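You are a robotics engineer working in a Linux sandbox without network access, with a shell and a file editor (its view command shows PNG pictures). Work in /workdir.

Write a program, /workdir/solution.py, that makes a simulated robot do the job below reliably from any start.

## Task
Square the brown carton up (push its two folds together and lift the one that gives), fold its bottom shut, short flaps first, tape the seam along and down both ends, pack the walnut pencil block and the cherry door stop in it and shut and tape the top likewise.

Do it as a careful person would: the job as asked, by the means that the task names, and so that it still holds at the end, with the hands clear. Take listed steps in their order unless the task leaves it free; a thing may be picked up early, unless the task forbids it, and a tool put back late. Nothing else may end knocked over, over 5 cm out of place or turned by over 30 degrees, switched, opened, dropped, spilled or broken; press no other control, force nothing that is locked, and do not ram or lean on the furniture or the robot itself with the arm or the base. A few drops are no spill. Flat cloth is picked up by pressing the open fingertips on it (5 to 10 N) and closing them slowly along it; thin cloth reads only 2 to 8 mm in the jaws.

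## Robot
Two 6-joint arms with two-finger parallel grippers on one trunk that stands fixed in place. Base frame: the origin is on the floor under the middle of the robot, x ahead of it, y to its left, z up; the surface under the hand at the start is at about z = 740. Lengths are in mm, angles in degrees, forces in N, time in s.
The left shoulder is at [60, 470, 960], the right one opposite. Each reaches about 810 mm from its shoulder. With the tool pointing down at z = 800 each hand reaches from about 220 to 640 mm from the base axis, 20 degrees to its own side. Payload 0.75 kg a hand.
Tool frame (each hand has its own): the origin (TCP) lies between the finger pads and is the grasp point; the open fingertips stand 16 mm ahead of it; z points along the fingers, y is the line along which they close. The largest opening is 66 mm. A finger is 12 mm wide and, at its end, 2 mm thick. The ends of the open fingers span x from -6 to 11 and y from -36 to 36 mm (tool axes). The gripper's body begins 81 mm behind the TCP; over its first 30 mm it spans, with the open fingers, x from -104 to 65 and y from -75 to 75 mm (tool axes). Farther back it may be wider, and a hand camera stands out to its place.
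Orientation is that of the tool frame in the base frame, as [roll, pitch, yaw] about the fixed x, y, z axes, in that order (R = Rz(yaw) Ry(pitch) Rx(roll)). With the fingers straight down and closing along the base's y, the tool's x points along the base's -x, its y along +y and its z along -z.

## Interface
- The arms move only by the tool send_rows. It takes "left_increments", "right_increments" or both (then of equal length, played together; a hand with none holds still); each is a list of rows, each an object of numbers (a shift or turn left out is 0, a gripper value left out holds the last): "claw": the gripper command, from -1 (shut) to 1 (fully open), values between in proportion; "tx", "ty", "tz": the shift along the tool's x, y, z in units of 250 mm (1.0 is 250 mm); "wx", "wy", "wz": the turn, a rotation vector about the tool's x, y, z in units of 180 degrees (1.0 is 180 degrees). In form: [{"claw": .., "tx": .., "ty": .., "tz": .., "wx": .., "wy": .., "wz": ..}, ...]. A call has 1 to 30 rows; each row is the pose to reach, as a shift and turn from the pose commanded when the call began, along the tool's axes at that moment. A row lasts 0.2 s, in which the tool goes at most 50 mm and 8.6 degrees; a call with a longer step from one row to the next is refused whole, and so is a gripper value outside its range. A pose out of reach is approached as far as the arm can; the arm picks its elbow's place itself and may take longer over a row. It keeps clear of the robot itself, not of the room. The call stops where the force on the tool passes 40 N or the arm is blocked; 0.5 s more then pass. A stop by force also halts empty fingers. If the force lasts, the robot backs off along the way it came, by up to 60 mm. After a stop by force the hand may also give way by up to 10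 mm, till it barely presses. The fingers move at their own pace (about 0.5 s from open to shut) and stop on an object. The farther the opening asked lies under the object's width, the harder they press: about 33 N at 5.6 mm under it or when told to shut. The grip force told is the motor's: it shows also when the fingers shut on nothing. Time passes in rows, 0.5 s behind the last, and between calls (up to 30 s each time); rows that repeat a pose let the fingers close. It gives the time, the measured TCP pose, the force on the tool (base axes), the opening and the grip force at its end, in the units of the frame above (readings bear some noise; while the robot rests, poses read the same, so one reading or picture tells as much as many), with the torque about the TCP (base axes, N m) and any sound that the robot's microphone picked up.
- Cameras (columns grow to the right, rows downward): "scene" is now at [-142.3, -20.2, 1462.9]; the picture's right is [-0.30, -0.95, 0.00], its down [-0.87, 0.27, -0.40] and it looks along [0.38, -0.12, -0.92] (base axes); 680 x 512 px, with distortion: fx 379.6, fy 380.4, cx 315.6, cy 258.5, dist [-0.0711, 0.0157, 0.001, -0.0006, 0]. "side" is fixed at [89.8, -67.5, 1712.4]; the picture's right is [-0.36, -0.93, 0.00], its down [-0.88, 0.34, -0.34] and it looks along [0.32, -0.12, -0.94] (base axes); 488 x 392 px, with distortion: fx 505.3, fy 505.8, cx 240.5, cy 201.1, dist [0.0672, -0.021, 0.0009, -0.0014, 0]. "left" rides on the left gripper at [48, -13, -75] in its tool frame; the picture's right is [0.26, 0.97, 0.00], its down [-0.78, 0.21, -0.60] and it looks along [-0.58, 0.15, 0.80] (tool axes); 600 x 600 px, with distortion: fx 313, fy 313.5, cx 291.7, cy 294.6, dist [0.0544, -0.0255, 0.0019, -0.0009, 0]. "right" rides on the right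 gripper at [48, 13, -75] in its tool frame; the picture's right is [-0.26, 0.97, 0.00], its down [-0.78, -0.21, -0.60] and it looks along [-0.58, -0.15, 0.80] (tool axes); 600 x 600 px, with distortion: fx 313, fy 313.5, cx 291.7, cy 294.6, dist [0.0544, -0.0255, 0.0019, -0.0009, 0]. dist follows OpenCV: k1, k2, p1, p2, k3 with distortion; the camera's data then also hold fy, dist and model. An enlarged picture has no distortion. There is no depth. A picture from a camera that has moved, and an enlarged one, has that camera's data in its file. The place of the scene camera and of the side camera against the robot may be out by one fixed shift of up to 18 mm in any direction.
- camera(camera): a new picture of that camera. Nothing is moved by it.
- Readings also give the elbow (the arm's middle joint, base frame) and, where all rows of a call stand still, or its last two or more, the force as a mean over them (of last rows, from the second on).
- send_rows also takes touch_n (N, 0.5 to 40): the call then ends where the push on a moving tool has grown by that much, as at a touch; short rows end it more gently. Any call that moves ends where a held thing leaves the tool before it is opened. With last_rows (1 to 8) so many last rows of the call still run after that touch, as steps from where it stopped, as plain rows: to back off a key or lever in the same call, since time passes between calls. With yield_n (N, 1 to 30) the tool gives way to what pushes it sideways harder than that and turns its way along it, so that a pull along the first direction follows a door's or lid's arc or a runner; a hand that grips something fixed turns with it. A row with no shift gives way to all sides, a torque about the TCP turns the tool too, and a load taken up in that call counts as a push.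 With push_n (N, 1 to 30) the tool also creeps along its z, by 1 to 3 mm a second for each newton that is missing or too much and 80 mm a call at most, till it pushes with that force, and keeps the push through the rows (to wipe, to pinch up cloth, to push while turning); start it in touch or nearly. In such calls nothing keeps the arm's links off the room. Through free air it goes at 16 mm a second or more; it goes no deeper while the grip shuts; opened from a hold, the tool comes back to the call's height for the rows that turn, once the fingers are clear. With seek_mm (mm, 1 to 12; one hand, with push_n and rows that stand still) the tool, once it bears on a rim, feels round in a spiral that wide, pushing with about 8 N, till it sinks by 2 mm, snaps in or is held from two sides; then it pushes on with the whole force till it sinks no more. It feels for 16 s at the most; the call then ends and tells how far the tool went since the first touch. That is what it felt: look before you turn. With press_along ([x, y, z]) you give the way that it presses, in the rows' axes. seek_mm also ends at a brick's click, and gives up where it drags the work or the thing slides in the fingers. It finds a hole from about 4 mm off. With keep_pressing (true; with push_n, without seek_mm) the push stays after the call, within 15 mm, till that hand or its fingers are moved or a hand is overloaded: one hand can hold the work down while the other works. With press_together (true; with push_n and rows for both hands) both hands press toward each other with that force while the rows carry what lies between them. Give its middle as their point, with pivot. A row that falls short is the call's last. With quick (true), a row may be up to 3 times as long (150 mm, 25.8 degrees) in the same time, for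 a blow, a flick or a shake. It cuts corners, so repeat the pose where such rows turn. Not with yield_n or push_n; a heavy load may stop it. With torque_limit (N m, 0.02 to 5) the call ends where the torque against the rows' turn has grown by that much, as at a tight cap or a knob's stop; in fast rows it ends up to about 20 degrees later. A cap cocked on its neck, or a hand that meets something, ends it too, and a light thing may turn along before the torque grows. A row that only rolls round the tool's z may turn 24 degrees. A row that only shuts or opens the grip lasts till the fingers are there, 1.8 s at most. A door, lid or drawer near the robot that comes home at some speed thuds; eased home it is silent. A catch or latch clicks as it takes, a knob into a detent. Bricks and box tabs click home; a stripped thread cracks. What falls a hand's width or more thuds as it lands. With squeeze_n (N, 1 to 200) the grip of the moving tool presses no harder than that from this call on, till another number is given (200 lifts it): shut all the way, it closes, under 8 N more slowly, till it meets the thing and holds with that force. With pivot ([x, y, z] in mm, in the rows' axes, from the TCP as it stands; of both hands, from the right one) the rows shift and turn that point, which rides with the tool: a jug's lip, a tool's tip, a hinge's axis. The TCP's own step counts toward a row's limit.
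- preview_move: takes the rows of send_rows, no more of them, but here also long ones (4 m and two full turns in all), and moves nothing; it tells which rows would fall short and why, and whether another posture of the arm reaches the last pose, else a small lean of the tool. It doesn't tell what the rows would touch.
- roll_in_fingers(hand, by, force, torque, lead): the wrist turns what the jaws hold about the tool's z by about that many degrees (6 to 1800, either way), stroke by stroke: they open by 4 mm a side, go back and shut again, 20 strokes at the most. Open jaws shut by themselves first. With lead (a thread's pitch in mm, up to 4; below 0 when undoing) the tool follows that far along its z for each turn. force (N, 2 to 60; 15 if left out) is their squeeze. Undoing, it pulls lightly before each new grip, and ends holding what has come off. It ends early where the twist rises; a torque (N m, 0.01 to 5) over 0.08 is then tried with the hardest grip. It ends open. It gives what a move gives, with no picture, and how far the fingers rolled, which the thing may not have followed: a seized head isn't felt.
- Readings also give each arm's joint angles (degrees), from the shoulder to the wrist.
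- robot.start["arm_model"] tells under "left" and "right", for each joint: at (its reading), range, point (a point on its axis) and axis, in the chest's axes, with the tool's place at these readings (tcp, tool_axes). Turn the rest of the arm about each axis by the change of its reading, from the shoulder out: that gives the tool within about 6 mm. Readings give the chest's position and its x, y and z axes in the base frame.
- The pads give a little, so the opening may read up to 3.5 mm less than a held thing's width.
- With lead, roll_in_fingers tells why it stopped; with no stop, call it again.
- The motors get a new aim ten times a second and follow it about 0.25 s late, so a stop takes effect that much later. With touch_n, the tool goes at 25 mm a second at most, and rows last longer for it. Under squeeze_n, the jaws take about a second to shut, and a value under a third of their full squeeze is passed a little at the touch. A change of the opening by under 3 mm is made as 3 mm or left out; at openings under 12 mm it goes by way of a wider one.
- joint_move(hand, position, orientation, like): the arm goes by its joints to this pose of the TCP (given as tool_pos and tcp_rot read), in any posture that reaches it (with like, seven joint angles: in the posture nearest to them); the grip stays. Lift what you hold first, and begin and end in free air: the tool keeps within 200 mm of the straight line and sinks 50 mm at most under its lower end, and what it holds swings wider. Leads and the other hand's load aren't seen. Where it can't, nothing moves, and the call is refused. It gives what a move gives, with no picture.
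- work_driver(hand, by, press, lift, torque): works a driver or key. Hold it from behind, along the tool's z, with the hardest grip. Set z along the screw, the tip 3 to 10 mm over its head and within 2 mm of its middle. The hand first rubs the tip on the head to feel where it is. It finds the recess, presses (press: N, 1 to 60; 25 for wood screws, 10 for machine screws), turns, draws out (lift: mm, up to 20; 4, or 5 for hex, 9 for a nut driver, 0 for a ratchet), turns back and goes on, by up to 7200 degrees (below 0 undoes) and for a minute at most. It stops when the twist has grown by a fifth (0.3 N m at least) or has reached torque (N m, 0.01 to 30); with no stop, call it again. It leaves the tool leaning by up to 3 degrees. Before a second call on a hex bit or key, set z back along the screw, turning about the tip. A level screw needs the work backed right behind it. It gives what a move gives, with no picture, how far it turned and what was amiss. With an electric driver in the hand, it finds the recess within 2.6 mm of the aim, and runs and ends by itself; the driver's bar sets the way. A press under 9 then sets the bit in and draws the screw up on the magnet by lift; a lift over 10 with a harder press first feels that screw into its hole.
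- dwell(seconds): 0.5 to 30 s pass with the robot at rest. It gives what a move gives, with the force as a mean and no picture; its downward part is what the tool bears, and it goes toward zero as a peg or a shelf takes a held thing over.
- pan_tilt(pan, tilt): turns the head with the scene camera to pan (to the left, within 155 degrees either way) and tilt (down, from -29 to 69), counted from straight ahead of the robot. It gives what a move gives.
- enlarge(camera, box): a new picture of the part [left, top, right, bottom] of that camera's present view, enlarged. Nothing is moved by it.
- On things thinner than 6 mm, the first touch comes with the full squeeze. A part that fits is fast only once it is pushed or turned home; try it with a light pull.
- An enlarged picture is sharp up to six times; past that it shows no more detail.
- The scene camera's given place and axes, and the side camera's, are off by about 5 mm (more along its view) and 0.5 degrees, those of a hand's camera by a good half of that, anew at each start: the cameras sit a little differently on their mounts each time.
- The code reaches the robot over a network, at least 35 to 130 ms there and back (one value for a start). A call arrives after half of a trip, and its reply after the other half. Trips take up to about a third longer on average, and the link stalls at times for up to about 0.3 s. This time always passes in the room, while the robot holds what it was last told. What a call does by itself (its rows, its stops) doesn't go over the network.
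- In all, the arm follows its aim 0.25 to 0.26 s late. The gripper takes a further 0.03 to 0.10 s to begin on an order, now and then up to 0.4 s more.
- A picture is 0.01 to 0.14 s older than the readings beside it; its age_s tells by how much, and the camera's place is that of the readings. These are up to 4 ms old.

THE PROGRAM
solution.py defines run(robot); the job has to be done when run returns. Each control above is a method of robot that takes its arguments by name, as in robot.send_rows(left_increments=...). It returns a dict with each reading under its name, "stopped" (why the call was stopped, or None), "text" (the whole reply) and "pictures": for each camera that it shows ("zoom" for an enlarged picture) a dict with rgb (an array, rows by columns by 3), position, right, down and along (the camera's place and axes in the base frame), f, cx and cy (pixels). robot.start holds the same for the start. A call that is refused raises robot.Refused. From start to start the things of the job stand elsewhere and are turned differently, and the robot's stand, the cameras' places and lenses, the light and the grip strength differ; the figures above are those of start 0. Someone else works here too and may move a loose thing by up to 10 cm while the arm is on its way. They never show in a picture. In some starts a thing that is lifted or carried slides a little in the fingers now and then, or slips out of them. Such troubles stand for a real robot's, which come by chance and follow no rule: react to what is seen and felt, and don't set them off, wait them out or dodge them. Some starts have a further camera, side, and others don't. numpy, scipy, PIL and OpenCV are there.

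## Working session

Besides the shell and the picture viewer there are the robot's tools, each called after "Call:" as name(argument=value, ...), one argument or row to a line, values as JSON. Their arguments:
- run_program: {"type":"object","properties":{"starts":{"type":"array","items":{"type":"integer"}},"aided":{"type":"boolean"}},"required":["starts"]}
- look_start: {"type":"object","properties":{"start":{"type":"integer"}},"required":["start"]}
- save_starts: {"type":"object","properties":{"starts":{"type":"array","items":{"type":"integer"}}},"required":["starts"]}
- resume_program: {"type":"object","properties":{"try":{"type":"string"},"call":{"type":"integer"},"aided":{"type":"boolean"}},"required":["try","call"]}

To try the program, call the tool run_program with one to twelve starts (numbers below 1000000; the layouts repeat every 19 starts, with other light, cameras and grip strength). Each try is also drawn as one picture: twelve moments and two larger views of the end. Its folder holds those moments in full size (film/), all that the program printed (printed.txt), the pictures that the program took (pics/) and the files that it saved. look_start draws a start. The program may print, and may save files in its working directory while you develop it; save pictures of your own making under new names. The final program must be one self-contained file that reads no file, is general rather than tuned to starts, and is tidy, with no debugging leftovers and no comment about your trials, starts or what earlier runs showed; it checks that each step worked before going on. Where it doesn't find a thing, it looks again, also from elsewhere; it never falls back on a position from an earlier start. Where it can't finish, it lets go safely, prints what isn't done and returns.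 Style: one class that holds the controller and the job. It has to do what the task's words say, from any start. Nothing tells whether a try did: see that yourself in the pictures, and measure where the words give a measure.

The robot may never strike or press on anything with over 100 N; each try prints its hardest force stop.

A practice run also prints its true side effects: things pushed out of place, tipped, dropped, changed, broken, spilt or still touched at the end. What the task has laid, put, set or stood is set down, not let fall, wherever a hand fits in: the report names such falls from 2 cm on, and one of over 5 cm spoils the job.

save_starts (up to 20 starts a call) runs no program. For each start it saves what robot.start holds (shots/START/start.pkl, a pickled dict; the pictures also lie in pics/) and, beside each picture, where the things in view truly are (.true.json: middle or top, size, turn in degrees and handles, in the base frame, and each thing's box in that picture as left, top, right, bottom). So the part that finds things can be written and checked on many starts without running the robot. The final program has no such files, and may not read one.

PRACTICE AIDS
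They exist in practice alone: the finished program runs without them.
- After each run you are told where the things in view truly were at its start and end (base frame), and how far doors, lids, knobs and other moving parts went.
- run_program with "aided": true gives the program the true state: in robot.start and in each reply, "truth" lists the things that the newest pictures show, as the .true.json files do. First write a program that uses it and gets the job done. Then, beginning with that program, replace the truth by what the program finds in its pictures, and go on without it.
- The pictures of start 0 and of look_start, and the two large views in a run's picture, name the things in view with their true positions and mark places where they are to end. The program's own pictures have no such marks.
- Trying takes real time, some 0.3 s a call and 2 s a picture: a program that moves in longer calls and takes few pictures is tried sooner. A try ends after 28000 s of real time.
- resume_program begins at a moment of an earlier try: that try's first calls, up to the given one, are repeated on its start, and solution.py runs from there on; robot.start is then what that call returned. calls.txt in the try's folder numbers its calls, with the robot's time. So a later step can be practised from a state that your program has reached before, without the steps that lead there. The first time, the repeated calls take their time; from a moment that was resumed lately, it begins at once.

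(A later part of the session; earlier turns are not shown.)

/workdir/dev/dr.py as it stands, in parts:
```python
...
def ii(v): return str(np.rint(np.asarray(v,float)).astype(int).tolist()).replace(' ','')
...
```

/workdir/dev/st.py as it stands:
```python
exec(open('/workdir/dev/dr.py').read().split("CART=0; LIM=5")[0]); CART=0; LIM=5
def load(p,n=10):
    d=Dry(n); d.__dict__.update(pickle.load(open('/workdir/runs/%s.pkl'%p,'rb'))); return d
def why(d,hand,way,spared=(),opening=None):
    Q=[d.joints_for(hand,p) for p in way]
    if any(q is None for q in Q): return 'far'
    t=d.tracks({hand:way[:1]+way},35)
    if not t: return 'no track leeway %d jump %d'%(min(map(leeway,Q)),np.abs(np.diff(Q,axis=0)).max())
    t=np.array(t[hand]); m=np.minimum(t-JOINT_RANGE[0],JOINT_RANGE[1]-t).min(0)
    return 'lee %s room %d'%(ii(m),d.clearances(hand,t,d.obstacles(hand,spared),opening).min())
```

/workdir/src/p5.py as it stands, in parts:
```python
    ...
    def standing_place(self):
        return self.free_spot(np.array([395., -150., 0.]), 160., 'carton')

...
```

```bash
cd /workdir; cat src/p7.py src/p9.py
```

```text
    # ------------------------------------------------------------ packing

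    @staticmethod
    def taking(item, along, height, turn, dip=90, lean=0):
        """The poses above and at an item for a grip across it; turn is from its length to where the fingers point."""
        position, R = item['pose']
        bearing = heading(R[:, 0]) + turn
        axes = spin(lean * toward(bearing)) @ pointing(bearing, dip)
        hold = tip_at((position + along * R[:, 0]) * LEVEL + (TABLE + height + 6 * cos(dip)) * UP, axes)
        return [shifted(hold, 30 * UP - 25 * axes[:, 2]), hold]

    def packing_grip(self, item):
        """The right hand's way to a grip from straight above at an item's end; None if it has none with room to spare."""
        name = item['name']
        way = self.choose('right', (self.taking(item, end, 23, 180 * (end < 0)) for end in ITEMS[name][1:]), (name,), FULL_OPENING)
        return way if way and self.ease('right', way, (name,), FULL_OPENING) > .6 else None

    def handy_places(self, item):
        """Poses on the table at which the right hand can take an item for packing."""
        others, (position, R) = self.thing_boxes(item['name']) + [BASE_PLATE], item['pose']
        for x, y in sorted(itertools.product(range(250, 351, 20), range(-20, 121, 20)), key=lambda at: math.dist(at, (270, 40))):
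            for turn in sorted(range(-180, 180, 30), key=abs):
                moved = dict(item, pose=(np.array([x, y, position[2]]), spin(turn * UP) @ R))
                if distance([skin(boxes_of(moved))], others)[0] > 25 and self.packing_grip(moved):
                    yield moved['pose']

    def hand_over(self, item):
        """Set an item down within the right hand's reach."""
        name, balance, places = item['name'], ITEMS[item['name']][0], list(itertools.islice(self.handy_places(item), 24))
        slants = sorted(itertools.product((90, 70, 55, 42), (0, 10, -10, 20, -20), (0, 10, -10, 20, -20)),
                        key=lambda s: (90 - s[0]) / 3 + abs(s[1]) + 1.3 * abs(s[2]))
        for least, hand, (dip, skew, lean), turn in itertools.product((.7, .2), HANDS, slants, (0, 180)):
            way = self.taking(item, balance, 13, turn + skew, dip, lean)
            if self.ease(hand, way, (name, 'table'), FULL_OPENING) < least:
                continue
            hold = compose(invert(item['pose']), self.taking(item, balance, 13, turn, dip)[1])
            ends = ([shifted(end, 50 * UP), end] for place in places for end in [compose(place, hold)])
            end = self.choose(hand, ends, (name, 'table'), FULL_OPENING)
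            if end:
                break
        else:
            return self.slide_out(item)
        self.pick(hand, name, way, FULL_OPENING, 26, 50, balance * AHEAD)
        self.nudge(10, **{hand: 45 * UP})
        self.set_down(hand, end[1])

    def slide_out(self, item):
        """Pull an item that no hand can take toward the open table, under the shut fingertips."""
        name, (position, R) = item['name'], item['pose']
        cloud, others = skin(boxes_of(item)), self.thing_boxes(name) + [BASE_PLATE]

        def merit(shift):
            room = distance([cloud + share * shift for share in np.linspace(0, 1, 8)], others, 80.)
            return room[-1] - .4 * norm((position + shift - (330, 110, 0)) * LEVEL) - 500 * (room.min() < min(room[0], 12) - 4)

        shift = max((far * toward(bearing) for bearing in range(0, 360, 15) for far in (60, 110)), key=merit)
        top = position + min(ITEMS[name][0] * 1.4, 0) * R[:, 0] + 18 * UP
        for hand in HANDS:
            way = self.choose(hand, ([touching(point, UP, pointing(bearing, dip)) for point in (top + 40 * UP, top, top + shift, top + shift + 40 * UP)]
                                     for dip in (80, 68, 55, 42) for bearing in range(-150, 151, 20)), (name, 'table'), 0)
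            if way:
                break
        else:
            raise RuntimeError('the %s is out of reach' % name)
        self.travel(hand, way[0], 0)
        self.still_there(name)
        self.move(8, **{hand: way[1]})
        felt = self.press(**{hand: -9 * UP})[hand]
        self.move(8, **{hand: shifted(way[2], felt)})
        self.things[name] = dict(item, pose=shifted(item['pose'], shift))
        self.relax(**{hand: way[3]})
        self.park(hand)

    def set_down(self, hand, pose):
        """Bring a held item to the table with the hand at about this pose, and let go."""
        name, held = self.held[hand]
        item = dict(self.things[name], pose=compose(pose, held))
        pose = compose(grounded(item)['pose'], invert(held))
        self.travel(hand, shifted(pose, 45 * UP))
        self.check_hold(hand)
        self.move(7, {hand: -3 * UP}, **{hand: pose})
        self.held[hand] = None
        self.relax(12, {hand: FULL_OPENING}, **{hand: [pose, pose, shifted(pose, 45 * UP - 30 * pose[1][:, 2])]})
        self.park(hand)

    def lower_in(self, name):
        """Lower the held item into the carton, beside what is in it, till its free end rests on the bottom.
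        The hand only just fits between the flaps, so it goes in at the middle and then to the side."""
        flaps = self.flaps()
        far, left, wall = flaps['far']['out'], flaps['left']['out'], flaps['far']['hinge'] * LEVEL + TABLE * UP
        taken = sum((self.things[other]['pose'][0] - wall) @ left for other in self.packed)
        first, last = -np.sign(taken) * np.array([16, 22]) if self.packed else (0, 26)
        way = [tip_at(wall - 37 * far + aside * left + height * UP, pointing(heading(far), 68))
               for aside, height in ((first, 265), (first, 92), (last, 84), (last, 63))]
        self.travel('right', way[0])
        self.still_there('carton')
        self.check_hold('right')
        self.move(10, right=way[1])
        self.settle('right')
        self.move(5, right=way[2:])
        self.check_hold('right')
        self.held['right'] = None
        self.grip(right=FULL_OPENING)
        self.move(12, right=way[2::-1])

    def lies_inside(self, name):
        """Look into the carton with the right hand's camera."""
        carton = self.find('carton')
        middle = middle_of(carton) * LEVEL + TABLE * UP
        self.travel('right', tip_at(middle + 215 * UP, pointing(heading(mouth(carton)['far']['out']), 105)), FULL_OPENING, False)
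        view = self.view('right')
        walls = project(view['lens'], self.camera_pose(view), skin(boxes_of(carton)[:4]))
        view['log'] = view['log'] - np.median(sample(view['log'], walls[None]), axis=1)
        guesses = [dict(guess, pose=shifted(guess['pose'], 2 * CARD * UP), colour=shaded_wood) for guess in ways_to_lie(name, *middle[:2], 0)]
        before = self.things[name]
        if self.search(guesses, (32, 80), SEARCH[name][2], view, tilt=4.):
            if all(math.dist(self.things[name]['pose'][0], self.things[other]['pose'][0]) > 25 for other in self.packed):
                return True
        self.things[name] = before
        return False

    def pack(self):
        """Put the items into the carton, the nearer one first."""
        for name in sorted(set(ITEMS) - self.packed, key=lambda name: self.things[name]['pose'][0][0]):
            if name in self.lifted and self.lies_inside(name):
                self.packed.add(name)
                continue
            self.park()
            self.find('carton')
            for _ in range(4):
                way = self.packing_grip(self.find(name, shift=12., turn=8.))
                if way:
                    break
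                self.hand_over(self.things[name])
            else:
                raise RuntimeError('the %s does not come within reach' % name)
            self.pick('right', name, way, FULL_OPENING, 26, 50)
            self.lifted.add(name)
            self.nudge(10, right=50 * UP)
            self.lower_in(name)
            if not self.lies_inside(name):
                raise RuntimeError('the %s is not in the carton' % name)
            self.packed.add(name)
        for name in ITEMS:
            self.things.pop(name, None)
        self.park()

    # ------------------------------------------------------------ the job

    def withdraw(self, hand):
        """Take a hand away from what it touches; what it truly holds, it keeps."""
        if self.width(hand) < 12:
            self.held[hand] = None
        pinching = not self.held[hand] and not self.opening[hand] and self.width(hand) > .8
        self.follow({hand: [self.joints(hand)] * 3}, {hand: np.zeros(3)}, {hand: self.width(hand) + 26} if pinching else None)
        start = self.aim(hand)
        if self.clearances(hand, [self.goal[hand]], self.obstacles(hand))[0] < CLEARANCE:
            ways = [[start, shifted(start, up * UP - back * start[1][:, 2])] for back, up in ((70, 10), (50, 50), (0, 80), (40, 130), (30, 0))]
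            tracks = [tracks[hand] for tracks in (self.tracks({hand: way}, 12) for way in ways) if tracks]
            if tracks:
                self.follow({hand: max(tracks, key=lambda track: np.minimum(self.clearances(hand, track, self.obstacles(hand)), 30).mean())})

    def put_away(self):
        """Set down what the hands hold, and take them clear."""
        if self.holds('right') == 'tape gun':
            self.put_gun_back()
        for hand in HANDS:
            if self.held[hand]:
                self.set_down(hand, self.taken_at[hand])
        self.park()

    def back_off(self):
        """After a mishap: come clear of everything, as far as that can be done."""
        for step in [functools.partial(self.withdraw, hand) for hand in ('right', 'left')] + [self.put_away] * 2:
            try:
                step()
            except (RuntimeError, self.robot.Refused) as trouble:
                print('While backing off:', trouble)

    def plan(self):
        """The stages of the job. Each step first looks at what is left to do, so a stage can be begun again."""
        def sealing(end):
            tape = (self.shut_long_flaps, self.take_gun, self.tape_half)
            return [('fold the short %s flaps' % end, self.crease_short_flaps, self.fold_short_flaps),
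                    ('shut the %s and tape half of it' % end, self.fold_near_flap, self.fold_far_flap, *tape),
                    ('put the tape gun back', self.return_gun),
                    ('tape the other half of the %s' % end, self.face_untaped_end, *tape),
                    ('put the tape gun back', self.return_gun)]

        return [('find the things', self.survey),
                ('calibrate the arms roughly', functools.partial(self.calibrate, 4)),
                ('bring the carton within reach', self.bring_near),
                ('calibrate the arms', functools.partial(self.calibrate, 8)),
                ('square the carton up', self.pop_open, self.square),
                ('stand the carton on its top', self.stand_up),
                *sealing('bottom'),
                ('turn the carton over', self.roll_over, self.stand_up),
                ('pack the pencil block and the door stop', self.pack),
                *sealing('top'),
                ('leave the top sealed', functools.partial(self.check_tape, 'left', 'right'))]

    def run(self):
        stages = self.plan()
        for k, (words, *steps) in enumerate(stages):
            for _ in range(ATTEMPTS):
                try:
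                    for step in steps:
                        step()
                    break
                except (RuntimeError, self.robot.Refused) as trouble:
                    print('Trying to %s: %s' % (words, trouble))
                    self.back_off()
            else:
                print('Not done: ' + '; '.join(stage[0] for stage in stages[k:]))
                return
        print('The carton is packed and taped.')
```

```bash
cd /workdir; cat src/p2.py; cat dev/lg.sh; ls runs | tail -12
```

```text
# ---------------------------------------------------------------- shapes of the things


def brown(c):
    return ramp(c[..., 1], .03, .09) * ramp(c[..., 2], .1, .2) * ramp(c[..., 0], 3.3, 3.7)


def walnut(c):
    return (ramp(c[..., 1], .12, .2) * ramp(c[..., 1], .5, .42) * ramp(c[..., 2], .1, .17) * ramp(c[..., 2], .55, .45)
            * ramp(c[..., 0], 4.85, 4.6))


def cherry(c):
    return ramp(c[..., 1], .29, .36) * ramp(c[..., 2], .22, .3) * ramp(c[..., 2], .65, .55) * ramp(c[..., 0], 3.6, 4.)


def shaded_wood(c):
    """Either wood, in a picture whose colours are told as differences from the card around it."""
    return ramp(c[..., 1] - .55 * c[..., 2], .02, .08)


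def red(c):
    return ramp(c[..., 1] - c[..., 2], .15, .3) * ramp(c[..., 1], .25, .4)


def amber(c):
    return ramp(c[..., 1], .12, .22) * ramp(c[..., 2], .2, .35)


def black(c):
    return ramp(c[..., 0], 4.8, 4.4)


def mirror(c):
    return np.ones(c.shape[:-1])


def white(c):
    return ramp(np.abs(c[..., 1]) + np.abs(c[..., 2]), .3, .2) * ramp(c[..., 0], 4.5, 4.8)


def solid(corners, colour, creases=False, step=9.):
    """A convex body: its face planes, and points strewn along its edges with the two faces that meet there."""
    corners = np.array(corners, float)
    planes = np.unique(ConvexHull(corners).equations.round(5) + 0., axis=0)
    on = np.abs(corners @ planes[:, :3].T + planes[:, 3]) < .02
    points, tangents, faces = [], [], []
    for (a, on_a), (b, on_b) in itertools.combinations(zip(corners, on), 2):
        pair, length = np.flatnonzero(on_a & on_b), norm(b - a)
        if len(pair) == 2 and length > 4.5:
            count = max(1, int(length / step))
            points += [a + (b - a) * (k + .5) / count for k in range(count)]
            tangents += [(b - a) / length] * count
            faces += [pair] * count
    sharp = planes[faces][:, :, :3].prod(1).sum(1) < .8
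    return dict(corners=corners, planes=planes, points=np.array(points), tangents=np.array(tangents),
                faces=np.array(faces), crease=sharp & creases, colour=colour, box=block(*zip(corners.min(0), corners.max(0))))


def cuboid(x, y, z):
    return list(itertools.product(x, y, z))


def cylinder(x, y, radius, heights, sides=24):
    return [(x + radius * cos(a), y + radius * sin(a), z) for a in np.arange(sides) * 360 / sides for z in heights]


LONG, SHORT, CARD, FLAP = 105., 75., 3.4, 75.5  # half sizes inside the carton, card thickness, flap length
HINGE = (50.8, 47.2)  # the long and the short flaps' hinges, from the carton's middle
FLAT = 2.  # the angle at the flat carton's folds
ROLLER, ROLLER_RADIUS = np.array([141., -50., 0.]), 11.  # in the gun's axes: x to its nose, z up as it lies
HANDLE, NOSE = np.array([-87., -17.7, 0.]), np.array([152., -50., -25.])
SHAPES = {
    'carton': [solid(cuboid((-a, a), (-b, b), (-CARD / 2, CARD / 2)), brown)
               for a, b in [(LONG, HINGE[0])] * 2 + [(SHORT, HINGE[1])] * 2]
    + [solid(cuboid((-a, a), (0, FLAP), (-CARD / 2, CARD / 2)), brown) for a in [103.5, 103.5, 71.5, 71.5] * 2],
    'pencil block': [solid(cuboid((-55, 55), (-22, 22), (-19, 19)), walnut, True, 6)],
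    'door stop': [solid([(x, y, z) for x, z in ((-60, -17), (-60, 17), (-47, 17), (60, -14), (60, -17)) for y in (-19, 19)],
                        cherry, True, 6)],
    'tape gun': [solid([c for x, y, z in (((-152, -25), 7.5, 13.5), ((-149, -28), 10.5, 13.5), ((-149, -28), 7.5, 16.5))
                        for c in cuboid(x, (-17.7 - y, -17.7 + y), (-z, z))], red, False, 6),
                 solid(cylinder(36, 9.6, 52.5, (-24.5, 24.5)), amber, True),
                 solid(cylinder(36, 9.6, 36, (-25.5, 25.5)), red),
                 solid(cylinder(*ROLLER[:2], ROLLER_RADIUS, (-25, 25), 12), black),
                 solid([(x, y, z) for x, y in ((-38, 21), (-38, -33), (140, -55), (147, -50), (65, 20)) for z in (-27.5, -25.5)], mirror)],
    'leaflet': [solid([(x, y + d, z) for x in (-210, 210) for y, z in ((-76, -132), (76, 132)) for d in (0, 2)],
                      white, False, 20)],
}
RESTING_HEIGHT = {'carton': CARD, 'pencil block': 19., 'door stop': 17., 'tape gun': 27.5, 'leaflet': 132.}


def lying(name, x, y, yaw):
    """A thing as it lies on the table at the start. The carton's bends are its folds' angle and its eight flaps'."""
    bends = np.r_[FLAT, np.zeros(8)] if name == 'carton' else np.zeros(0)
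    return dict(name=name, pose=(np.array([x, y, TABLE + RESTING_HEIGHT[name]]), spin(yaw * UP)), bends=bends)


def ways_to_lie(name, x, y, yaw):
    """A thing as it lies at the start, and on the other sides on which it may come down if it falls."""
    thing = lying(name, x, y, yaw)
    position, R = thing['pose']
    rolls = {'pencil block': (90,), 'door stop': (90, -90), 'tape gun': (180,)}.get(name, ())
    return [thing] + [grounded(dict(thing, pose=(position, R @ spin(roll * AHEAD)))) for roll in rolls]


def varied(thing, change):
    """A thing after a shift, a turn and a change of its bends."""
    position, R = thing['pose']
    return dict(thing, pose=(position + change[:3], spin(change[3:6]) @ R), bends=thing['bends'] + change[6:])


def bent(carton, angles):
    """The carton with some of its bends, given by their places, set anew."""
    return dict(carton, bends=np.array([angles.get(k, angle) for k, angle in enumerate(carton['bends'])], float))


def part_poses(thing):
    """The poses of a thing's bodies. The carton's own pose is its front wall's, with x along it and y from bottom
    to top; its bodies are the front, back, left and right wall, then their bottom flaps, then their top flaps."""
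    if thing['name'] != 'carton':
        return [thing['pose']] * len(SHAPES[thing['name']])
    origin, R = thing['pose']
    along, up, inward = R.T
    s, c = sin(thing['bends'][0]), cos(thing['bends'][0])
    side, normal = c * along + s * inward, c * inward - s * along
    poses = [(origin + SHORT * side + offset + n * CARD / 2, np.array([R @ [m[2], 0, -m[0]], up, n]).T)
             for offset, n in ((-SHORT * side, -inward), (SHORT * side, inward), (-LONG * along, normal), (LONG * along, -normal))
             for m in [n @ R]]
    for k, angle in enumerate(thing['bends'][1:]):
        (middle, wall), end, s, c = poses[k % 4], 1 if k > 3 else -1, sin(angle), cos(angle)
        poses.append((middle + end * HINGE[k % 4 > 1] * up, wall @ [[end, 0, 0], [0, end * c, end * s], [0, -s, c]]))
    return poses


def middle_of(thing):
    return np.mean([pose[0] for pose in part_poses(thing)[:4]], axis=0)


def grounded(thing):
    """The thing as it rests on the table, with one of its axes upright."""
    R = thing['pose'][1]
    upright = R[:, np.abs(R[2]).argmax()]
    thing = dict(thing, pose=swung(thing['pose'], middle_of(thing), np.degrees(np.cross(upright * np.sign(upright[2]), UP))))
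    return dict(thing, pose=shifted(thing['pose'], (TABLE - np.vstack(corners_of(thing))[:, 2].min()) * UP))


def mouth(carton):
    """The standing carton's upper flaps by side: each one's place in bends, its hinge's middle and outward normal."""
    first, poses, flaps = 8 if carton['pose'][1][2, 1] > 0 else 4, part_poses(carton), {}
    for k in range(4):
        normal = poses[k][1][:, 2]
        side = ('far' if normal[0] > 0 else 'near') if k < 2 else ('left' if normal[1] > 0 else 'right')
        flaps[side] = dict(index=first + k - 3, hinge=poses[first + k][0], out=normal, angle=carton['bends'][first + k - 3])
    return flaps


def on_flap(flap, angle, reach, off=0.):
    """For a flap folded in by an angle: a point so far from its hinge and off its outer face, the way from
    the hinge to its edge, and its outer face's normal."""
    edgeward, normal = cos(angle) * UP - sin(angle) * flap['out'], cos(angle) * flap['out'] + sin(angle) * UP
    return flap['hinge'] + reach * edgeward + (CARD / 2 + off) * normal, edgeward, normal


def boxes_of(thing):
    """The room that a thing takes up."""
    if thing['name'] == 'leaflet':
        return placed(thing['pose'], [(np.zeros(3), spin(60 * AHEAD), np.array([210., 153., 4.]))])
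    return [placed(pose, [body['box']])[0] for pose, body in zip(part_poses(thing), SHAPES[thing['name']])]


def colours_of(thing):
    return [thing.get('colour', body['colour']) for body in SHAPES[thing['name']]]


def corners_of(thing):
    return [body['corners'] @ R.T + p for (p, R), body in zip(part_poses(thing), SHAPES[thing['name']])]


# ---------------------------------------------------------------- fitting shapes to pictures


def log_colours(rgb):
    """Brightness, red over green and green over blue, as logarithms: the ratios hardly change with the light.
    Where the red is overexposed, it is guessed from the rest."""
    smooth = cv2.GaussianBlur(rgb.astype(np.float32), (0, 0), .8)
    r, g, b = np.log(smooth + 6).transpose(2, 0, 1)
    excess = r - g - .55 * (g - b)
    return np.dstack([(r + g + b) / 3, r - g + ramp(smooth[..., 0], 240, 254) * np.maximum(1.5 * excess, -excess), g - b])


def project(lens, camera, points):
    """Pixel places of points; the camera is a pose whose axes are right, down and along the view."""
    fx, fy, cx, cy, k1, k2, p1, p2 = lens
    Q = (points - camera[0]) @ camera[1]
    depth = np.maximum(Q[..., 2], 1.)
    x, y = Q[..., 0] / depth, Q[..., 1] / depth
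    r = np.minimum(x * x + y * y, 2.2)
    k = 1 + k1 * r + k2 * r * r
    return np.stack([fx * (x * k + 2 * p1 * x * y + p2 * (r + 2 * x * x)) + cx,
                     fy * (y * k + p1 * (r + 2 * y * y) + 2 * p2 * x * y) + cy], -1)


def sample(image, pixels, border=cv2.BORDER_REPLICATE):
    pixels = pixels.astype(np.float32)
    return cv2.remap(image, pixels[..., 0], pixels[..., 1], cv2.INTER_LINEAR, borderMode=border)


def hidden(points, eye, normals, offsets):
    """Which points a convex body, given by its face planes, hides from the eye."""
    out, slope = points @ normals.T + offsets, (eye - points) @ normals.T
    slope[np.abs(slope) < 1e-9] = 1e-9
    at = -out / slope
    return np.maximum(np.where(slope < 0, at, 0).max(1), 2 / norm(eye - points)) < np.where(slope > 0, at, 1).min(1)


def shadowed(points, eye, boxes):
    """Which points lie behind any of the boxes."""
    behind = np.zeros(len(points), bool)
    for middle, R, half in boxes:
        if (np.abs((eye - middle) @ R) > half).any():
            normals = np.vstack([R.T, -R.T])
            behind |= hidden(points, eye, normals, -normals @ middle - np.tile(half, 2))
    return behind


def in_place(poses, bodies, points):
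    positions, axes = (np.array(v)[bodies] for v in zip(*poses))
    return np.einsum('nij,nj->ni', axes, points) + positions


def outline(thing, eye, screens):
    """The points of a thing's edges that show from the eye: their bodies, and places and tangents in those."""
    shape, poses, found = SHAPES[thing['name']], part_poses(thing), []
    for k, (body, (p, R)) in enumerate(zip(shape, poses)):
        facing = (body['planes'] @ np.r_[R.T @ (eye - p), 1] > 0)[body['faces']]
        keep = (facing[:, 0] != facing[:, 1]) | (facing[:, 0] & body['crease'])
        if thing['name'] == 'carton':  # a crease that is hardly bent doesn't show
            straight, y = np.abs(thing['bends'][1:]) < 15, body['points'][:, 1]
            keep &= ~((np.abs(y) > HINGE[k > 1] - .1) & straight[k + 4 * (y > 0)] if k < 4 else (y < .1) & straight[k - 4])
        found.append((np.full(keep.sum(), k), body['points'][keep], body['tangents'][keep]))
    bodies, points, tangents = (np.concatenate(v) for v in zip(*found))
    places = in_place(poses, bodies, points)
    seen = ~shadowed(places, eye, screens)
    for k, (body, (p, R)) in enumerate(zip(shape, poses)):
        normals = body['planes'][:, :3] @ R.T
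        seen &= (bodies == k) | ~hidden(places, eye, normals, body['planes'][:, 3] - normals @ p + .2 * (len(shape) < 12) - .2)
    return bodies[seen], points[seen], tangents[seen]


def probe(view, model, x, spread):
    """Where a picture should show edges, their outward normals, and how they move with each unknown."""
    thing, camera = model(x, view)
    shape, poses, lens = SHAPES[thing['name']], part_poses(thing), view['lens']
    bodies, points, tangents = outline(thing, camera[0], view['screens'])
    places = in_place(poses, bodies, points)
    pixels, depth = project(lens, camera, places), (places - camera[0]) @ camera[1][:, 2]
    along, scale = project(lens, camera, in_place(poses, bodies, points + tangents)) - pixels, lens[0] / np.maximum(depth, 1)
    ok = ((pixels > 3) & (pixels < np.array(view['log'].shape[1::-1]) - 4)).all(1) & (depth > 25) & (norm(along) > .25 * scale)
    if ok.sum() < 4:
        return None
    bodies, points, pixels, along = bodies[ok], points[ok], pixels[ok], along[ok] / norm(along[ok])[:, None]
    middles = np.array([body['corners'].mean(0) for body in shape])[bodies]
    inward = project(lens, camera, in_place(poses, bodies, points + .05 * (middles - points))) - pixels
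    normals = along @ [[0, 1], [-1, 0]]
    normals *= np.where((inward * normals).sum(1) > 0, -1, 1)[:, None]
    slopes = []
    for column in spread.T:
        other, moved = model(x + .02 * column, view)
        slopes.append(((project(lens, moved, in_place(part_poses(other), bodies, points)) - pixels) * normals).sum(1) / .02)
    return dict(log=view['log'], pixels=pixels, normals=normals, along=along, slopes=np.array(slopes).T, scale=scale[ok],
                colours=np.array(colours_of(thing))[bodies])


def edge_profile(p, reach):
    """Contrast along each probe's normal, and how well the colour on its inner side suits the body."""
    across = p['pixels'][:, None] + p['normals'][:, None] * np.arange(-reach - 4, reach + 5.)[:, None]
    strip = sum(sample(p['log'], across + k * p['along'][:, None]) for k in (-4, -2, 0, 2, 4)) / 5
    contrast = norm((strip[:, 5:-3] - strip[:, 3:-5]) * [.5, 1.2, .7])
    inner, suits = (strip[:, :-8] + strip[:, 1:-7]) / 2, np.zeros_like(contrast)
    for colour in set(p['colours']):
        suits[p['colours'] == colour] = colour(inner[p['colours'] == colour])
    strength = contrast ** 2 / (contrast ** 2 + .03 ** 2) * suits * (contrast >= maximum_filter1d(contrast, 3, axis=1))
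    return contrast, strength


def narrow(probes, mean, cov, rng, rounds=8, count=900):
    """Narrow a cloud of guesses down to those whose edges lie on edges of the pictures."""
    root = np.linalg.cholesky(cov)
    slopes = np.vstack([p['slopes'] for p in probes]) @ root
    sizes, modes = np.linalg.eigh(slopes.T @ slopes / len(slopes))
    felt = sizes >= min(.05, sizes[-1])
    slopes, basis, rest = slopes @ modes[:, felt], root @ modes[:, felt], root @ modes[:, ~felt]
    reach = int(np.clip(3 * norm(slopes).max(), 8, 110))
    strength = np.vstack([edge_profile(p, reach)[1] for p in probes])
    blurred = np.array([np.minimum(gaussian_filter1d(strength, w, axis=1, mode='constant') * w * 2.5,
                                   maximum_filter1d(strength, 4 * w + 1, axis=1)) for w in (1, 2, 4, 8, 16, 32)], np.float32)
    rows, centre, cloud = np.arange(len(slopes)), np.zeros(felt.sum()), np.eye(felt.sum())
    for _ in range(rounds):
        root = np.linalg.cholesky(cloud)
        table = blurred[np.clip(np.round(np.log2(.4 * norm(slopes @ root) + 1e-6)), 0, 5).astype(int), rows].ravel()
        guesses = centre + rng.standard_normal((count, len(centre))) @ root.T
        index = np.clip(np.rint(guesses @ slopes.T).astype(int) + reach, 0, 2 * reach) + rows * (2 * reach + 1)
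        score = min(.25, 60 / len(rows)) * table[index].sum(1) - .5 * ((guesses @ basis.T + mean) ** 2).sum(1)
        best = guesses[np.argsort(-score)[:count // 12]]
        centre, cloud = best.mean(0), .75 * np.cov(best.T).reshape(cloud.shape) + .25 * cloud
    return basis @ centre, 3 * basis @ cloud @ basis.T + rest @ rest.T + .004 * np.eye(len(mean))


def polish(probes, mean, width):
    """One least-squares step onto the nearest edges. Also gives the covariance and how well each point hit."""
    reach, found = int(3 * width + 2), []
    for p in probes:
        contrast, strength = edge_profile(p, reach)
        a, b, c = contrast[:, :-2], contrast[:, 1:-1], contrast[:, 2:]
        at = np.arange(1 - reach, reach) + np.clip(.5 * (a - c) / np.minimum(a - 2 * b + c, -1e-6), -.5, .5)
        merit = strength[:, 1:-1] * np.exp(-.5 * (at / (width * np.maximum(1, p['scale'] / 1.5))[:, None]) ** 2)
        best = np.arange(len(merit)), merit.argmax(1)
        found.append((at[best], merit[best], np.hypot(.7, .9 * p['scale'])))
    offsets, hits, noise = (np.concatenate(v) for v in zip(*found))
    slopes, weights = np.vstack([p['slopes'] for p in probes]), hits * (hits > .1) / noise ** 2 / 4
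    cov = np.linalg.inv(slopes.T @ (slopes * weights[:, None]) + np.eye(len(mean)))
    return cov @ (slopes.T @ (weights * offsets) - mean), cov, hits


def fit(views, model, start, spread, sweeps=2):
    """Fit unknowns to pictures. model(x, view) gives a thing and the camera; the prior is start + spread @ noise.
    The result's match is the share of the expected edge points that were found."""
    spread = spread[:, spread.any(0)]
    rng, z, cov = np.random.default_rng(0), np.zeros(spread.shape[1]), np.eye(spread.shape[1])
    for width in [0] * sweeps + [2.5, 1.8, 1.5, 1.5]:
        probes = [p for p in (probe(view, model, start + spread @ z, spread) for view in views) if p]
        if not probes:
            return dict(x=start, cov=spread @ spread.T, match=0., hits=0.)
        if width:
            step, cov, hits = polish(probes, z, width)
        else:
            step, cov = narrow(probes, z, cov, rng)
        z = z + step
    return dict(x=start + spread @ z, cov=spread @ cov @ spread.T, match=hits.sum() / max(len(hits), 25), hits=hits.sum())


def likely_places(view, camera, thing, reach, turns, count=5, cell=4.):
    """Copies of a thing, shifted over the table and turned, whose silhouette has its colours and stands out."""
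    middle, eye, pad = middle_of(thing), camera[0], 380
    cells = np.array([np.arange(-r - pad, r + pad + 1, cell) for r in reach], object)
    grid = np.stack(np.meshgrid(*cells, [0], indexing='ij'), -1)[:, :, 0].astype(float) + middle
    picture = sample(view['log'], project(view['lens'], camera, grid), cv2.BORDER_CONSTANT)
    colours, size, found = colours_of(thing), int(2 * pad / cell) + 1, []
    maps = {colour: colour(picture).astype(np.float32) for colour in set(colours)}
    for turn in turns:
        guess, masks = dict(thing, pose=swung(thing['pose'], middle, turn * UP)), np.zeros((size, size), np.uint8)
        for k, corners in sorted(enumerate(corners_of(guess)), key=lambda body: body[1][:, 2].max()):
            flat = eye + (corners - eye) * ((middle[2] - eye[2]) / (corners[:, 2:] - eye[2]))
            cv2.fillConvexPoly(masks, cv2.convexHull(np.rint((flat - middle + pad)[:, 1::-1] / cell).astype(np.int32)), k + 1)
        ring = (cv2.dilate(masks, np.ones((11, 11))) > 0) & (cv2.dilate(masks, np.ones((3, 3))) == 0)
        score = 0
        for colour, image in maps.items():
            inside = np.isin(masks, [k + 1 for k, own in enumerate(colours) if own is colour])
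            kernel = inside / (masks > 0).sum() - ring / ring.sum() * inside.sum() / (masks > 0).sum()
            score = score + cv2.matchTemplate(image, kernel.astype(np.float32), cv2.TM_CCORR)
        for i, j in np.argwhere(score == cv2.dilate(score, np.ones((15, 15)))):
            found.append((score[i, j], turn, np.array([i * cell - reach[0], j * cell - reach[1], 0])))
    chosen = []
    for score, turn, shift in sorted(found, key=lambda f: -f[0])[:200]:
        if all(norm(shift - s) > 25 or abs(wrap(turn - t)) > 25 for t, s in chosen):
            chosen.append((turn, shift))
    return [dict(thing, pose=shifted(swung(thing['pose'], middle, turn * UP), shift)) for turn, shift in chosen[:count]]


#!/bin/bash
# lg.sh RUN from to : compact log between call numbers
python3 - "$@" <<'P'
import sys,re
r,a,b=sys.argv[1],int(sys.argv[2]),int(sys.argv[3]); n=0
for l in open('/workdir/runs/%s/printed.txt'%r):
    if l.startswith('....'): break
    m=re.match(r'\s*(?:!! |STOP )?(\d+) ',l) or re.search(r'call (\d+)',l)
    if m: n=int(m[1])
    if a<=n<=b and l.strip(): print(re.sub(r' +',' ',l.rstrip()).replace('see carton','C').replace('bends ','').replace(' at ',' ')[:170])
P
078_start10
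079_start10
080_start100
080_start101
080_start102
080_start103
083_start102
083_start103
083_start104
083_start106
083_start108
083_start109
```

```bash
cd /workdir; for s in 103 104 108; do echo "=== $s"; grep -n -E "STOP|!!" runs/083_start$s/printed.txt | cut -c1-220 | head -12; done; ls runs/083_start108 | head -20; cat dev/gt.py
```

```text
=== 103
41:STOP 180 stopped in row 7 (right hand): the held thing left the tool; the commanded pose is now the measured one
84:STOP 361 stopped in row 26 (right hand): the held thing left the tool; the commanded pose is now the measured one
85:!! 362 8_0 a move was stopped: stopped in row 26 (right hand): the held thing left the tool; the comm return_gun:1599 put_away:1827 put_gun_back:1589 [89,?,?,90,90,?,?,?,0]
149:!! 362 8_0 a move was stopped: stopped in row 26 (right hand): the held thing left the tool; the comm return_gun:1599 put_away:1827 put_gun_back:1589 [89,?,?,90,90,?,?,?,0]
=== 104
85:!! 375 7_4 a hand found nothing to press on tape_half:1643 press:782 [89,90,90,90,90,2,8,0,?]
87:STOP 382 stopped in row 30 (right hand): the held thing left the tool; the commanded pose is now the measured one
97:!! 388 7_2 the far flap is out of reach shut_long_flaps:1502 [89,53,53,88,88,2,2,0,0]
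98:STOP 389 stopped in row 1 (right hand): the held thing left the tool; the commanded pose is now the measured one
108:!! 395 7_2 the right hand finds no free way shut_long_flaps:1503 travel:897 [89,53,53,88,88,?,2,0,0]
122:!! 427 7_3 the tape gun is no longer where it was take_gun:1569 pick:1548 still_there:1038 [89,90,90,91,92,-1,5,0,?]
127:!! 375 7_4 a hand found nothing to press on tape_half:1643 press:782 [89,90,90,90,90,2,8,0,?]
128:!! 388 7_2 the far flap is out of reach shut_long_flaps:1502 [89,53,53,88,88,2,2,0,0]
129:!! 395 7_2 the right hand finds no free way shut_long_flaps:1503 travel:897 [89,53,53,88,88,?,2,0,0]
130:!! 427 7_3 the tape gun is no longer where it was take_gun:1569 pick:1548 still_there:1038 [89,90,90,91,92,-1,5,0,?]
=== 108
75:STOP 359 stopped in row 8 (right hand): the held thing left the tool; the commanded pose is now the measured one
76:!! 360 7_3 a move was stopped: stopped in row 8 (right hand): the held thing left the tool; the comma take_gun:1571 nudge:763 move:1951 [89,86,87,90,90,0,4,0,0]
120:!! 545 9_0 the carton does not turn face_untaped_end:1660 swivel:1334 [89,90,90,90,90,0,1,0,0]
137:!! 640 9_0 the carton does not turn face_untaped_end:1660 swivel:1334 [89,90,90,90,90,0,1,0,0]
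154:!! 732 9_0 the carton does not turn face_untaped_end:1660 swivel:1334 [89,90,90,90,90,0,1,0,0]
171:!! 831 9_0 the carton does not turn face_untaped_end:1660 swivel:1334 [89,90,90,90,90,0,1,0,0]
176:!! 360 7_3 a move was stopped: stopped in row 8 (right hand): the held thing left the tool; the comma take_gun:1571 nudge:763 move:1951 [89,86,87,90,90,0,4,0,0]
177:!! 545 9_0 the carton does not turn face_untaped_end:1660 swivel:1334 [89,90,90,90,90,0,1,0,0]
178:!! 640 9_0 the carton does not turn face_untaped_end:1660 swivel:1334 [89,90,90,90,90,0,1,0,0]
179:!! 732 9_0 the carton does not turn face_untaped_end:1660 swivel:1334 [89,90,90,90,90,0,1,0,0]
180:!! 831 9_0 the carton does not turn face_untaped_end:1660 swivel:1334 [89,90,90,90,90,0,1,0,0]
calls.txt
fail0360.jpg
fail0545.jpg
fail0640.jpg
fail0732.jpg
fail0831.jpg
film
film.png
k0237.pkl
k0251.pkl
k0263.pkl
k0272.pkl
k0279.pkl
k0288.pkl
k0295.pkl
k0299.pkl
k0306.pkl
k0307.pkl
k0314.pkl
k0322.pkl
exec(open('/workdir/dev/st.py').read())
import json,os,re
from PIL import Image
def build():
    C=[]
    for r in sorted(glob.glob('/workdir/runs/08[0-3]_*')+glob.glob('/workdir/runs/079*')):
        st=[f for f in ('s_7_4','s_14_4') if os.path.exists(r+'/%s.pkl'%f)]
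        if not st: continue
        P={f:np.array(Image.open(f).convert('RGB').resize((60,60))).astype(float) for f in glob.glob(r+'/pics/*_right.png')}
        L=open(r+'/printed.txt').read(); step=''
        for l in L.split('\n'):
            if l.startswith('== '): step=l.split()[2]
            m=re.match(r'\s*(\d+) held (\S+).*tilt (\d+)/(\d+) in tool (\S+) (\S+) pivot (\d+)',l)
            if m and step=='take_gun':
                o=np.array(Image.open(r+'/v%04dr.jpg'%int(m[1])).resize((60,60))).astype(float); f=min(P,key=lambda f:np.abs(P[f]-o).mean())
                C.append((r.split('/')[-1]+'/'+st[0],f,int(m[1]),int(m[7])+int(m[4])-int(m[3])))
    return C
def case(st,f):
    d=load(st); p=json.load(open(f[:-3]+'json')); p['rgb']=np.array(Image.open(f).convert('RGB'))
    n=json.load(open('/workdir/start0/pics/000_right.json')); s0=Rob(0).start
    tool0=(np.array(s0['right_tool_pos']),Rotation.from_euler('xyz',s0['right_tcp_rot'],degrees=True).as_matrix())
    cam=compose(d.read_pose('right'),compose(invert(tool0),(np.array(n['position']),np.column_stack([n['right'],n['down'],n['along']]))))
    p.update(position=cam[0],right=cam[1][:,0],down=cam[1][:,1],along=cam[1][:,2])
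    d.call=lambda *a,**k:dict(pictures={'right':p}); d.things={'tape gun':d.things['tape gun']}
    v=CartonPacker.view(d,'right',d.things['tape gun']); v['rgb']=p['rgb']; v['screens']=v['screens'][1:][-6:]
    gun=lying('tape gun',430,-500,0); hold=tip_at(compose(gun['pose'], (HANDLE, np.eye(3)))[0] * LEVEL + (TABLE + 8) * UP, pointing(0, 90))
    d.held['right']=('tape gun',compose(invert(hold),gun['pose'])); d.view=lambda *a:v
    return d,v
if __name__=='__main__':
    if not os.path.exists('/tmp/gt.pkl'): pickle.dump(build(),open('/tmp/gt.pkl','wb'))
    K=0; exec(sys.argv[1] if len(sys.argv)>1 else ''); out=[]; LEAST_MATCH['tape gun']=0
    for st,f,n,true in pickle.load(open('/tmp/gt.pkl','rb'))[K::2]:
        d,v=case(st,f); ms=[]; o=d.fitted
        def fitted(*a): r=o(*a); ms.append(r[1]); return r
        d.fitted=fitted; CartonPacker.see_held(d,'right',range(40,131,10),()); out.append('%d:%+d(%.2f)'%(true,d.gun_pivot()-true,max(ms)))
    print(*sorted(out,key=lambda s:int(s.split(':')[0])))
```

```bash
cd /workdir; dev/lg.sh 083_start103 320 400; echo; dev/lg.sh 083_start108 350 372;  dev/lg.sh 083_start108 440 560; sed -n 355,366p runs/083_start103/calls.txt | cut -c1-250
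```

```text
 320 see tape gun 0.67 [465,-505,768] yaw -2 err [0,6,-1] 0 tilt 0/0
 324 held 0.67 [434,-510,955] yaw -6 err [2,4,1] 1 tilt 72/73 in tool [-38,17,92] [0,-108,0] pivot 71
 326 held 0.58 [433,-509,954] yaw -5 err [2,4,1] 2 tilt 75/76 in tool [-6,17,102] [1,-87,0] pivot 92
== 7_4 tape_half call 326 t 697 cpu 39
 327 C 0.73 [401,-148,866] yaw -97 [89,91,88,88,84,2,1,0,0] true [89,90,90,90,90,2,4,0,0] err [-3,5,0] [-2,5,0]
 334 held 0.70 [403,-138,1113] yaw 83 err [-2,7,-1] 1 tilt 90/90 in tool [-6,18,104] [1,-87,1] pivot 93
 340 heard: rip
 341 heard: rip, rip, rip
 347 heard: rip
 349 heard: rip
 352 heard: snap
 357 C 0.65 [397,-147,867] yaw -96 [89,90,90,90,90,2,1,0,0] true [89,90,?,90,90,?,?,0,0] err [-4,5,1] [-3,6,0]
== 8_0 return_gun call 358 t 753 cpu 41
 360 held 0.55 [345,-499,913] yaw 81 err [-1,6,0] 1 tilt 89/88 in tool [-1,7,106] [5,-86,-3] pivot 94
STOP 361 stopped in row 26 (right hand): the held thing left the tool; the commanded pose is now the measured one
!! 362 8_0 a move was stopped: stopped in row 26 (right hand): the held thing left the tool; the comm return_gun:1599 put_away:1827 put_gun_back:1589 [89,?,?,90,90,?,?,?,
== 8_0 return_gun call 366 t 771 cpu 42
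 367 see tape gun 0.07 FAIL [467,-571,893] yaw 28 err [101,11,124] 27 tilt 89/0
 368 search tape gun FAIL
 368 search tape gun 0.72 [366,-576,766] yaw 1 err [0,6,-3] 0 tilt 0/0
 369 see tape gun 0.71 [366,-577,768] yaw 1 err [0,5,-1] 0 tilt 0/0
 370 see tape gun 0.70 [367,-577,768] yaw 1 err [1,5,-1] 0 tilt 0/0
 373 see tape gun 0.70 [367,-577,768] yaw 1 err [1,5,-1] 0 tilt 0/0
 378 held 0.72 [337,-577,954] yaw 1 err [4,2,2] 1 tilt 73/76 in tool [-36,17,92] [0,-107,-1] pivot 72
 380 held 0.52 [346,-579,958] yaw 0 err [3,2,2] 1 tilt 69/70 in tool [-17,17,98] [0,-94,0] pivot 85
 382 held 0.53 [350,-578,955] yaw 1 err [5,2,-1] 2 tilt 68/70 in tool [-6,18,103] [0,-87,0] pivot 93
 384 held 0.47 [347,-576,952] yaw 2 err [2,4,-4] 3 tilt 70/70 in tool [-2,19,105] [0,-85,0] pivot 94
 394 see tape gun 0.65 [466,-511,768] yaw -3 err [0,6,-1] 0 tilt 0/0
== 9_0 face_untaped_end call 394 t 810 cpu 45
 395 C 0.67 [398,-147,867] yaw -96 [89,90,90,90,90,2,1,0,0] true [89,?,?,90,90,?,?,?,0] err [-4,4,1] [-3,6,0]
 396 C 0.67 [398,-147,867] yaw -96 [89,90,90,90,90,2,1,0,0] true [89,?,?,90,90,?,?,?,0] err [-4,5,1] [-3,6,1]

== 7_3 take_gun call 350 t 773 cpu 39
 351 see tape gun 0.62 [455,-420,768] yaw -4 err [-2,-1,-1] 0 tilt 0/0
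 356 see tape gun 0.63 [455,-420,767] yaw -4 err [-2,-1,-2] 0 tilt 0/0
STOP 359 stopped in row 8 (right hand): the held thing left the tool; the commanded pose is now the measured one
!! 360 7_3 a move was stopped: stopped in row 8 (right hand): the held thing left the tool; the comma take_gun:1571 nudge:763 move:1951 [89,86,87,90,90,0,4,0,0]
== 7_0 fold_near_flap call 366 t 809 cpu 39
 367 C 0.78 [389,-145,867] yaw -91 [89,51,54,90,93,1,1,0,0] true [89,53,53,88,88,1,2,0,0] err [-3,-1,1] [-3,0,0]
== 7_1 fold_far_flap call 367 t 809 cpu 41
 368 C 0.78 [390,-145,866] yaw -91 [89,45,54,90,84,2,1,0,0] true [89,?,?,88,88,?,?,0,0] err [-3,-1,0] [-3,0,0]
== 7_2 shut_long_flaps call 368 t 809 cpu 43
 369 C 0.78 [390,-145,866] yaw -91 [89,45,54,90,84,2,1,0,0] true [89,?,?,88,88,?,?,0,0] err [-3,-1,0] [-3,0,0]
 441 see tape gun 0.60 [455,-411,768] yaw 1 err [-2,-2,-1] 0 tilt 0/0
== 9_0 face_untaped_end call 441 t 953 cpu 52
 442 C 0.73 [391,-145,867] yaw -91 [88,90,90,90,90,1,1,1,0] true [89,?,?,90,90,?,?,0,0] err [-3,-2,1] [-4,-1,1]
 443 C 0.73 [391,-145,867] yaw -91 [88,90,90,90,90,1,1,1,0] true [89,?,?,90,90,?,?,0,0] err [-3,-2,1] [-4,-1,1]
 449 C 0.73 [391,-145,867] yaw -91 [88,90,90,90,90,1,1,1,0] true [89,90,90,90,90,0,2,0,0] err [-3,-1,1] [-4,-1,1]
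 456 C 0.67 [393,-150,866] yaw -31 [88,90,90,90,90,0,1,1,0] true [89,90,90,90,90,0,1,0,0] err [-3,0,0] [-4,-2,0]
 467 C 0.75 [394,-150,867] yaw -31 [89,90,90,90,90,0,1,1,0] true [89,90,90,90,90,0,1,0,0] err [-3,0,1] [-3,-1,0]
 474 C 0.82 [409,-127,866] yaw 55 [88,90,90,90,90,0,1,0,0] true [89,90,90,90,90,0,1,0,0] err [-2,0,1] [-2,-1,-1]
 485 C 0.78 [409,-127,866] yaw 55 [89,90,90,90,90,0,1,0,0] true [89,90,90,90,90,0,1,0,0] err [-2,-1,0] [-2,-2,0]
 492 C 0.76 [429,-145,866] yaw 94 [89,90,90,90,90,0,1,0,0] true [89,90,90,90,90,0,1,0,0] err [-3,-1,1] [-4,-1,0]
 499 C 0.76 [429,-145,866] yaw 94 [89,90,90,90,90,0,2,0,0] true [89,90,90,90,90,0,1,0,0] err [-3,-1,0] [-3,-1,0]
 506 C 0.76 [429,-150,866] yaw 93 [89,90,90,90,90,0,2,0,0] true [89,90,90,90,90,0,1,0,0] err [-3,-1,1] [-3,-1,0]
 513 C 0.75 [429,-150,866] yaw 93 [89,90,90,90,90,0,2,0,0] true [89,90,90,90,90,0,1,0,0] err [-3,-1,0] [-3,-1,0]
 520 C 0.75 [428,-148,867] yaw 92 [89,90,90,90,90,0,2,0,0] true [89,90,90,90,90,0,1,0,0] err [-3,-1,1] [-3,-2,0]
 525 C 0.75 [428,-148,866] yaw 93 [89,90,90,90,90,0,2,0,0] true [89,90,90,90,90,0,1,0,0] err [-3,-1,0] [-3,-2,0]
 532 C 0.76 [428,-150,866] yaw 93 [89,90,90,90,90,0,2,0,0] true [89,90,90,90,90,0,1,0,0] err [-3,-1,1] [-4,-1,0]
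 538 C 0.75 [428,-150,866] yaw 93 [89,90,90,90,90,0,2,0,0] true [89,90,90,90,90,0,1,0,0] err [-3,-1,0] [-3,-1,0]
!! 545 9_0 the carton does not turn face_untaped_end:1660 swivel:1334 [89,90,90,90,90,0,1,0,0]
== 9_0 face_untaped_end call 549 t 1133 cpu 57
 550 C 0.74 [428,-149,867] yaw 92 [89,90,90,90,90,0,2,0,0] true [89,90,90,90,90,0,1,0,0] err [-4,-1,1] [-3,-2,0]
 551 C 0.75 [428,-149,867] yaw 92 [89,90,90,90,90,0,2,0,0] true [89,?,?,90,90,?,?,0,?] err [-4,-1,1] [-3,-2,0]
 557 C 0.75 [428,-149,866] yaw 93 [89,90,90,90,90,0,2,0,0] true [89,90,90,90,90,0,1,0,0] err [-4,-1,0] [-3,-2,0]
355 751.4 s send_rows
356 752.9 s send_rows
357 753.0 s enlarge
358 753.1 s enlarge
359 753.2 s camera
360 753.2 s enlarge
361 760.4 s send_rows
362 760.4 s camera
363 761.6 s send_rows
364 765.0 s send_rows
365 766.1 s send_rows
366 771.1 s send_rows
```

```bash
cd /workdir; cat dev/st.py; ls runs/083_start108/*.pkl | grep s_ | xargs -n1 basename | tr '\n' ' '; cat > /tmp/a.py <<'E'
exec(open('/workdir/dev/st.py').read())
d=load('083_start108/s_9_0b')
print(d.standing_place(), {k:ii(v['pose'][0]) if 'ii' in globals() else v['pose'][0] for k,v in d.things.items()})
E
python3 /tmp/a.py
```

```text
exec(open('/workdir/dev/dr.py').read().split("CART=0; LIM=5")[0]); CART=0; LIM=5
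def load(p,n=10):
    d=Dry(n); d.__dict__.update(pickle.load(open('/workdir/runs/%s.pkl'%p,'rb'))); return d
def why(d,hand,way,spared=(),opening=None):
    Q=[d.joints_for(hand,p) for p in way]
    if any(q is None for q in Q): return 'far'
    t=d.tracks({hand:way[:1]+way},35)
    if not t: return 'no track leeway %d jump %d'%(min(map(leeway,Q)),np.abs(np.diff(Q,axis=0)).max())
    t=np.array(t[hand]); m=np.minimum(t-JOINT_RANGE[0],JOINT_RANGE[1]-t).min(0)
    return 'lee %s room %d'%(ii(m),d.clearances(hand,t,d.obstacles(hand,spared),opening).min())
s_0_0.pkl s_1_0.pkl s_2_0.pkl s_3_0.pkl s_4_0.pkl s_4_1.pkl s_5_0.pkl s_6_0.pkl s_6_1.pkl s_7_0.pkl s_7_0b.pkl s_7_1.pkl s_7_1b.pkl s_7_2.pkl s_7_2b.pkl s_7_3.pkl s_7_3b.pkl s_7_4b.pkl s_8_0.pkl s_9_0.pkl s_9_0b.pkl s_9_0c.pkl s_9_0d.pkl s_fail360.pkl s_fail545.pkl s_fail640.pkl s_fail732.pkl s_fail831.pkl [ 395. -150.    0.] {'leaflet': '[729,-57,871]', 'carton': '[470,-150,867]', 'tape gun': '[455,-411,768]', 'pencil block': '[553,269,759]', 'door stop': '[388,232,757]'}
```

View /workdir/runs/083_start108/fail0545.jpg

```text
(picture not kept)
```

```bash
cd /workdir; for r in runs/0[5-8]*; do n=$(grep -c "take_gun call" $r/printed.txt 2>/dev/null); m=$(grep -E "^STOP.*held thing" $r/printed.txt 2>/dev/null | awk '{print $2"r"$6}' | tr '\n' ' '); [ "$n" != "0" -o -n "$m" ] && echo "$(basename $r) takes=$n $m"; done | tail -32; ls runs/083_start103 | grep -v -E "pkl|jpg"
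```

```text
060_start10 takes=0 161r5 
061_start10 takes=0 182r2 
062_start10 takes=0 182r5 
063_start10 takes=0 190r5 
065_start10 takes=1 
066_start10 takes=1 
067_start10 takes=1 
068_start10 takes=1 
069_start10 takes=1 
070_start10 takes=1 
071_start10 takes=1 
079_start10 takes=2 
080_start100 takes=4 158r7 
080_start101 takes=3 159r7 
083_start102 takes=2 
083_start103 takes=2 180r7 361r26 
083_start104 takes=2 382r30 389r1 
083_start106 takes=1 178r7 
083_start108 takes=2 359r8 
083_start109 takes=2 164r7 
calls.txt
film
film.png
pics
printed.txt
solution.py
```

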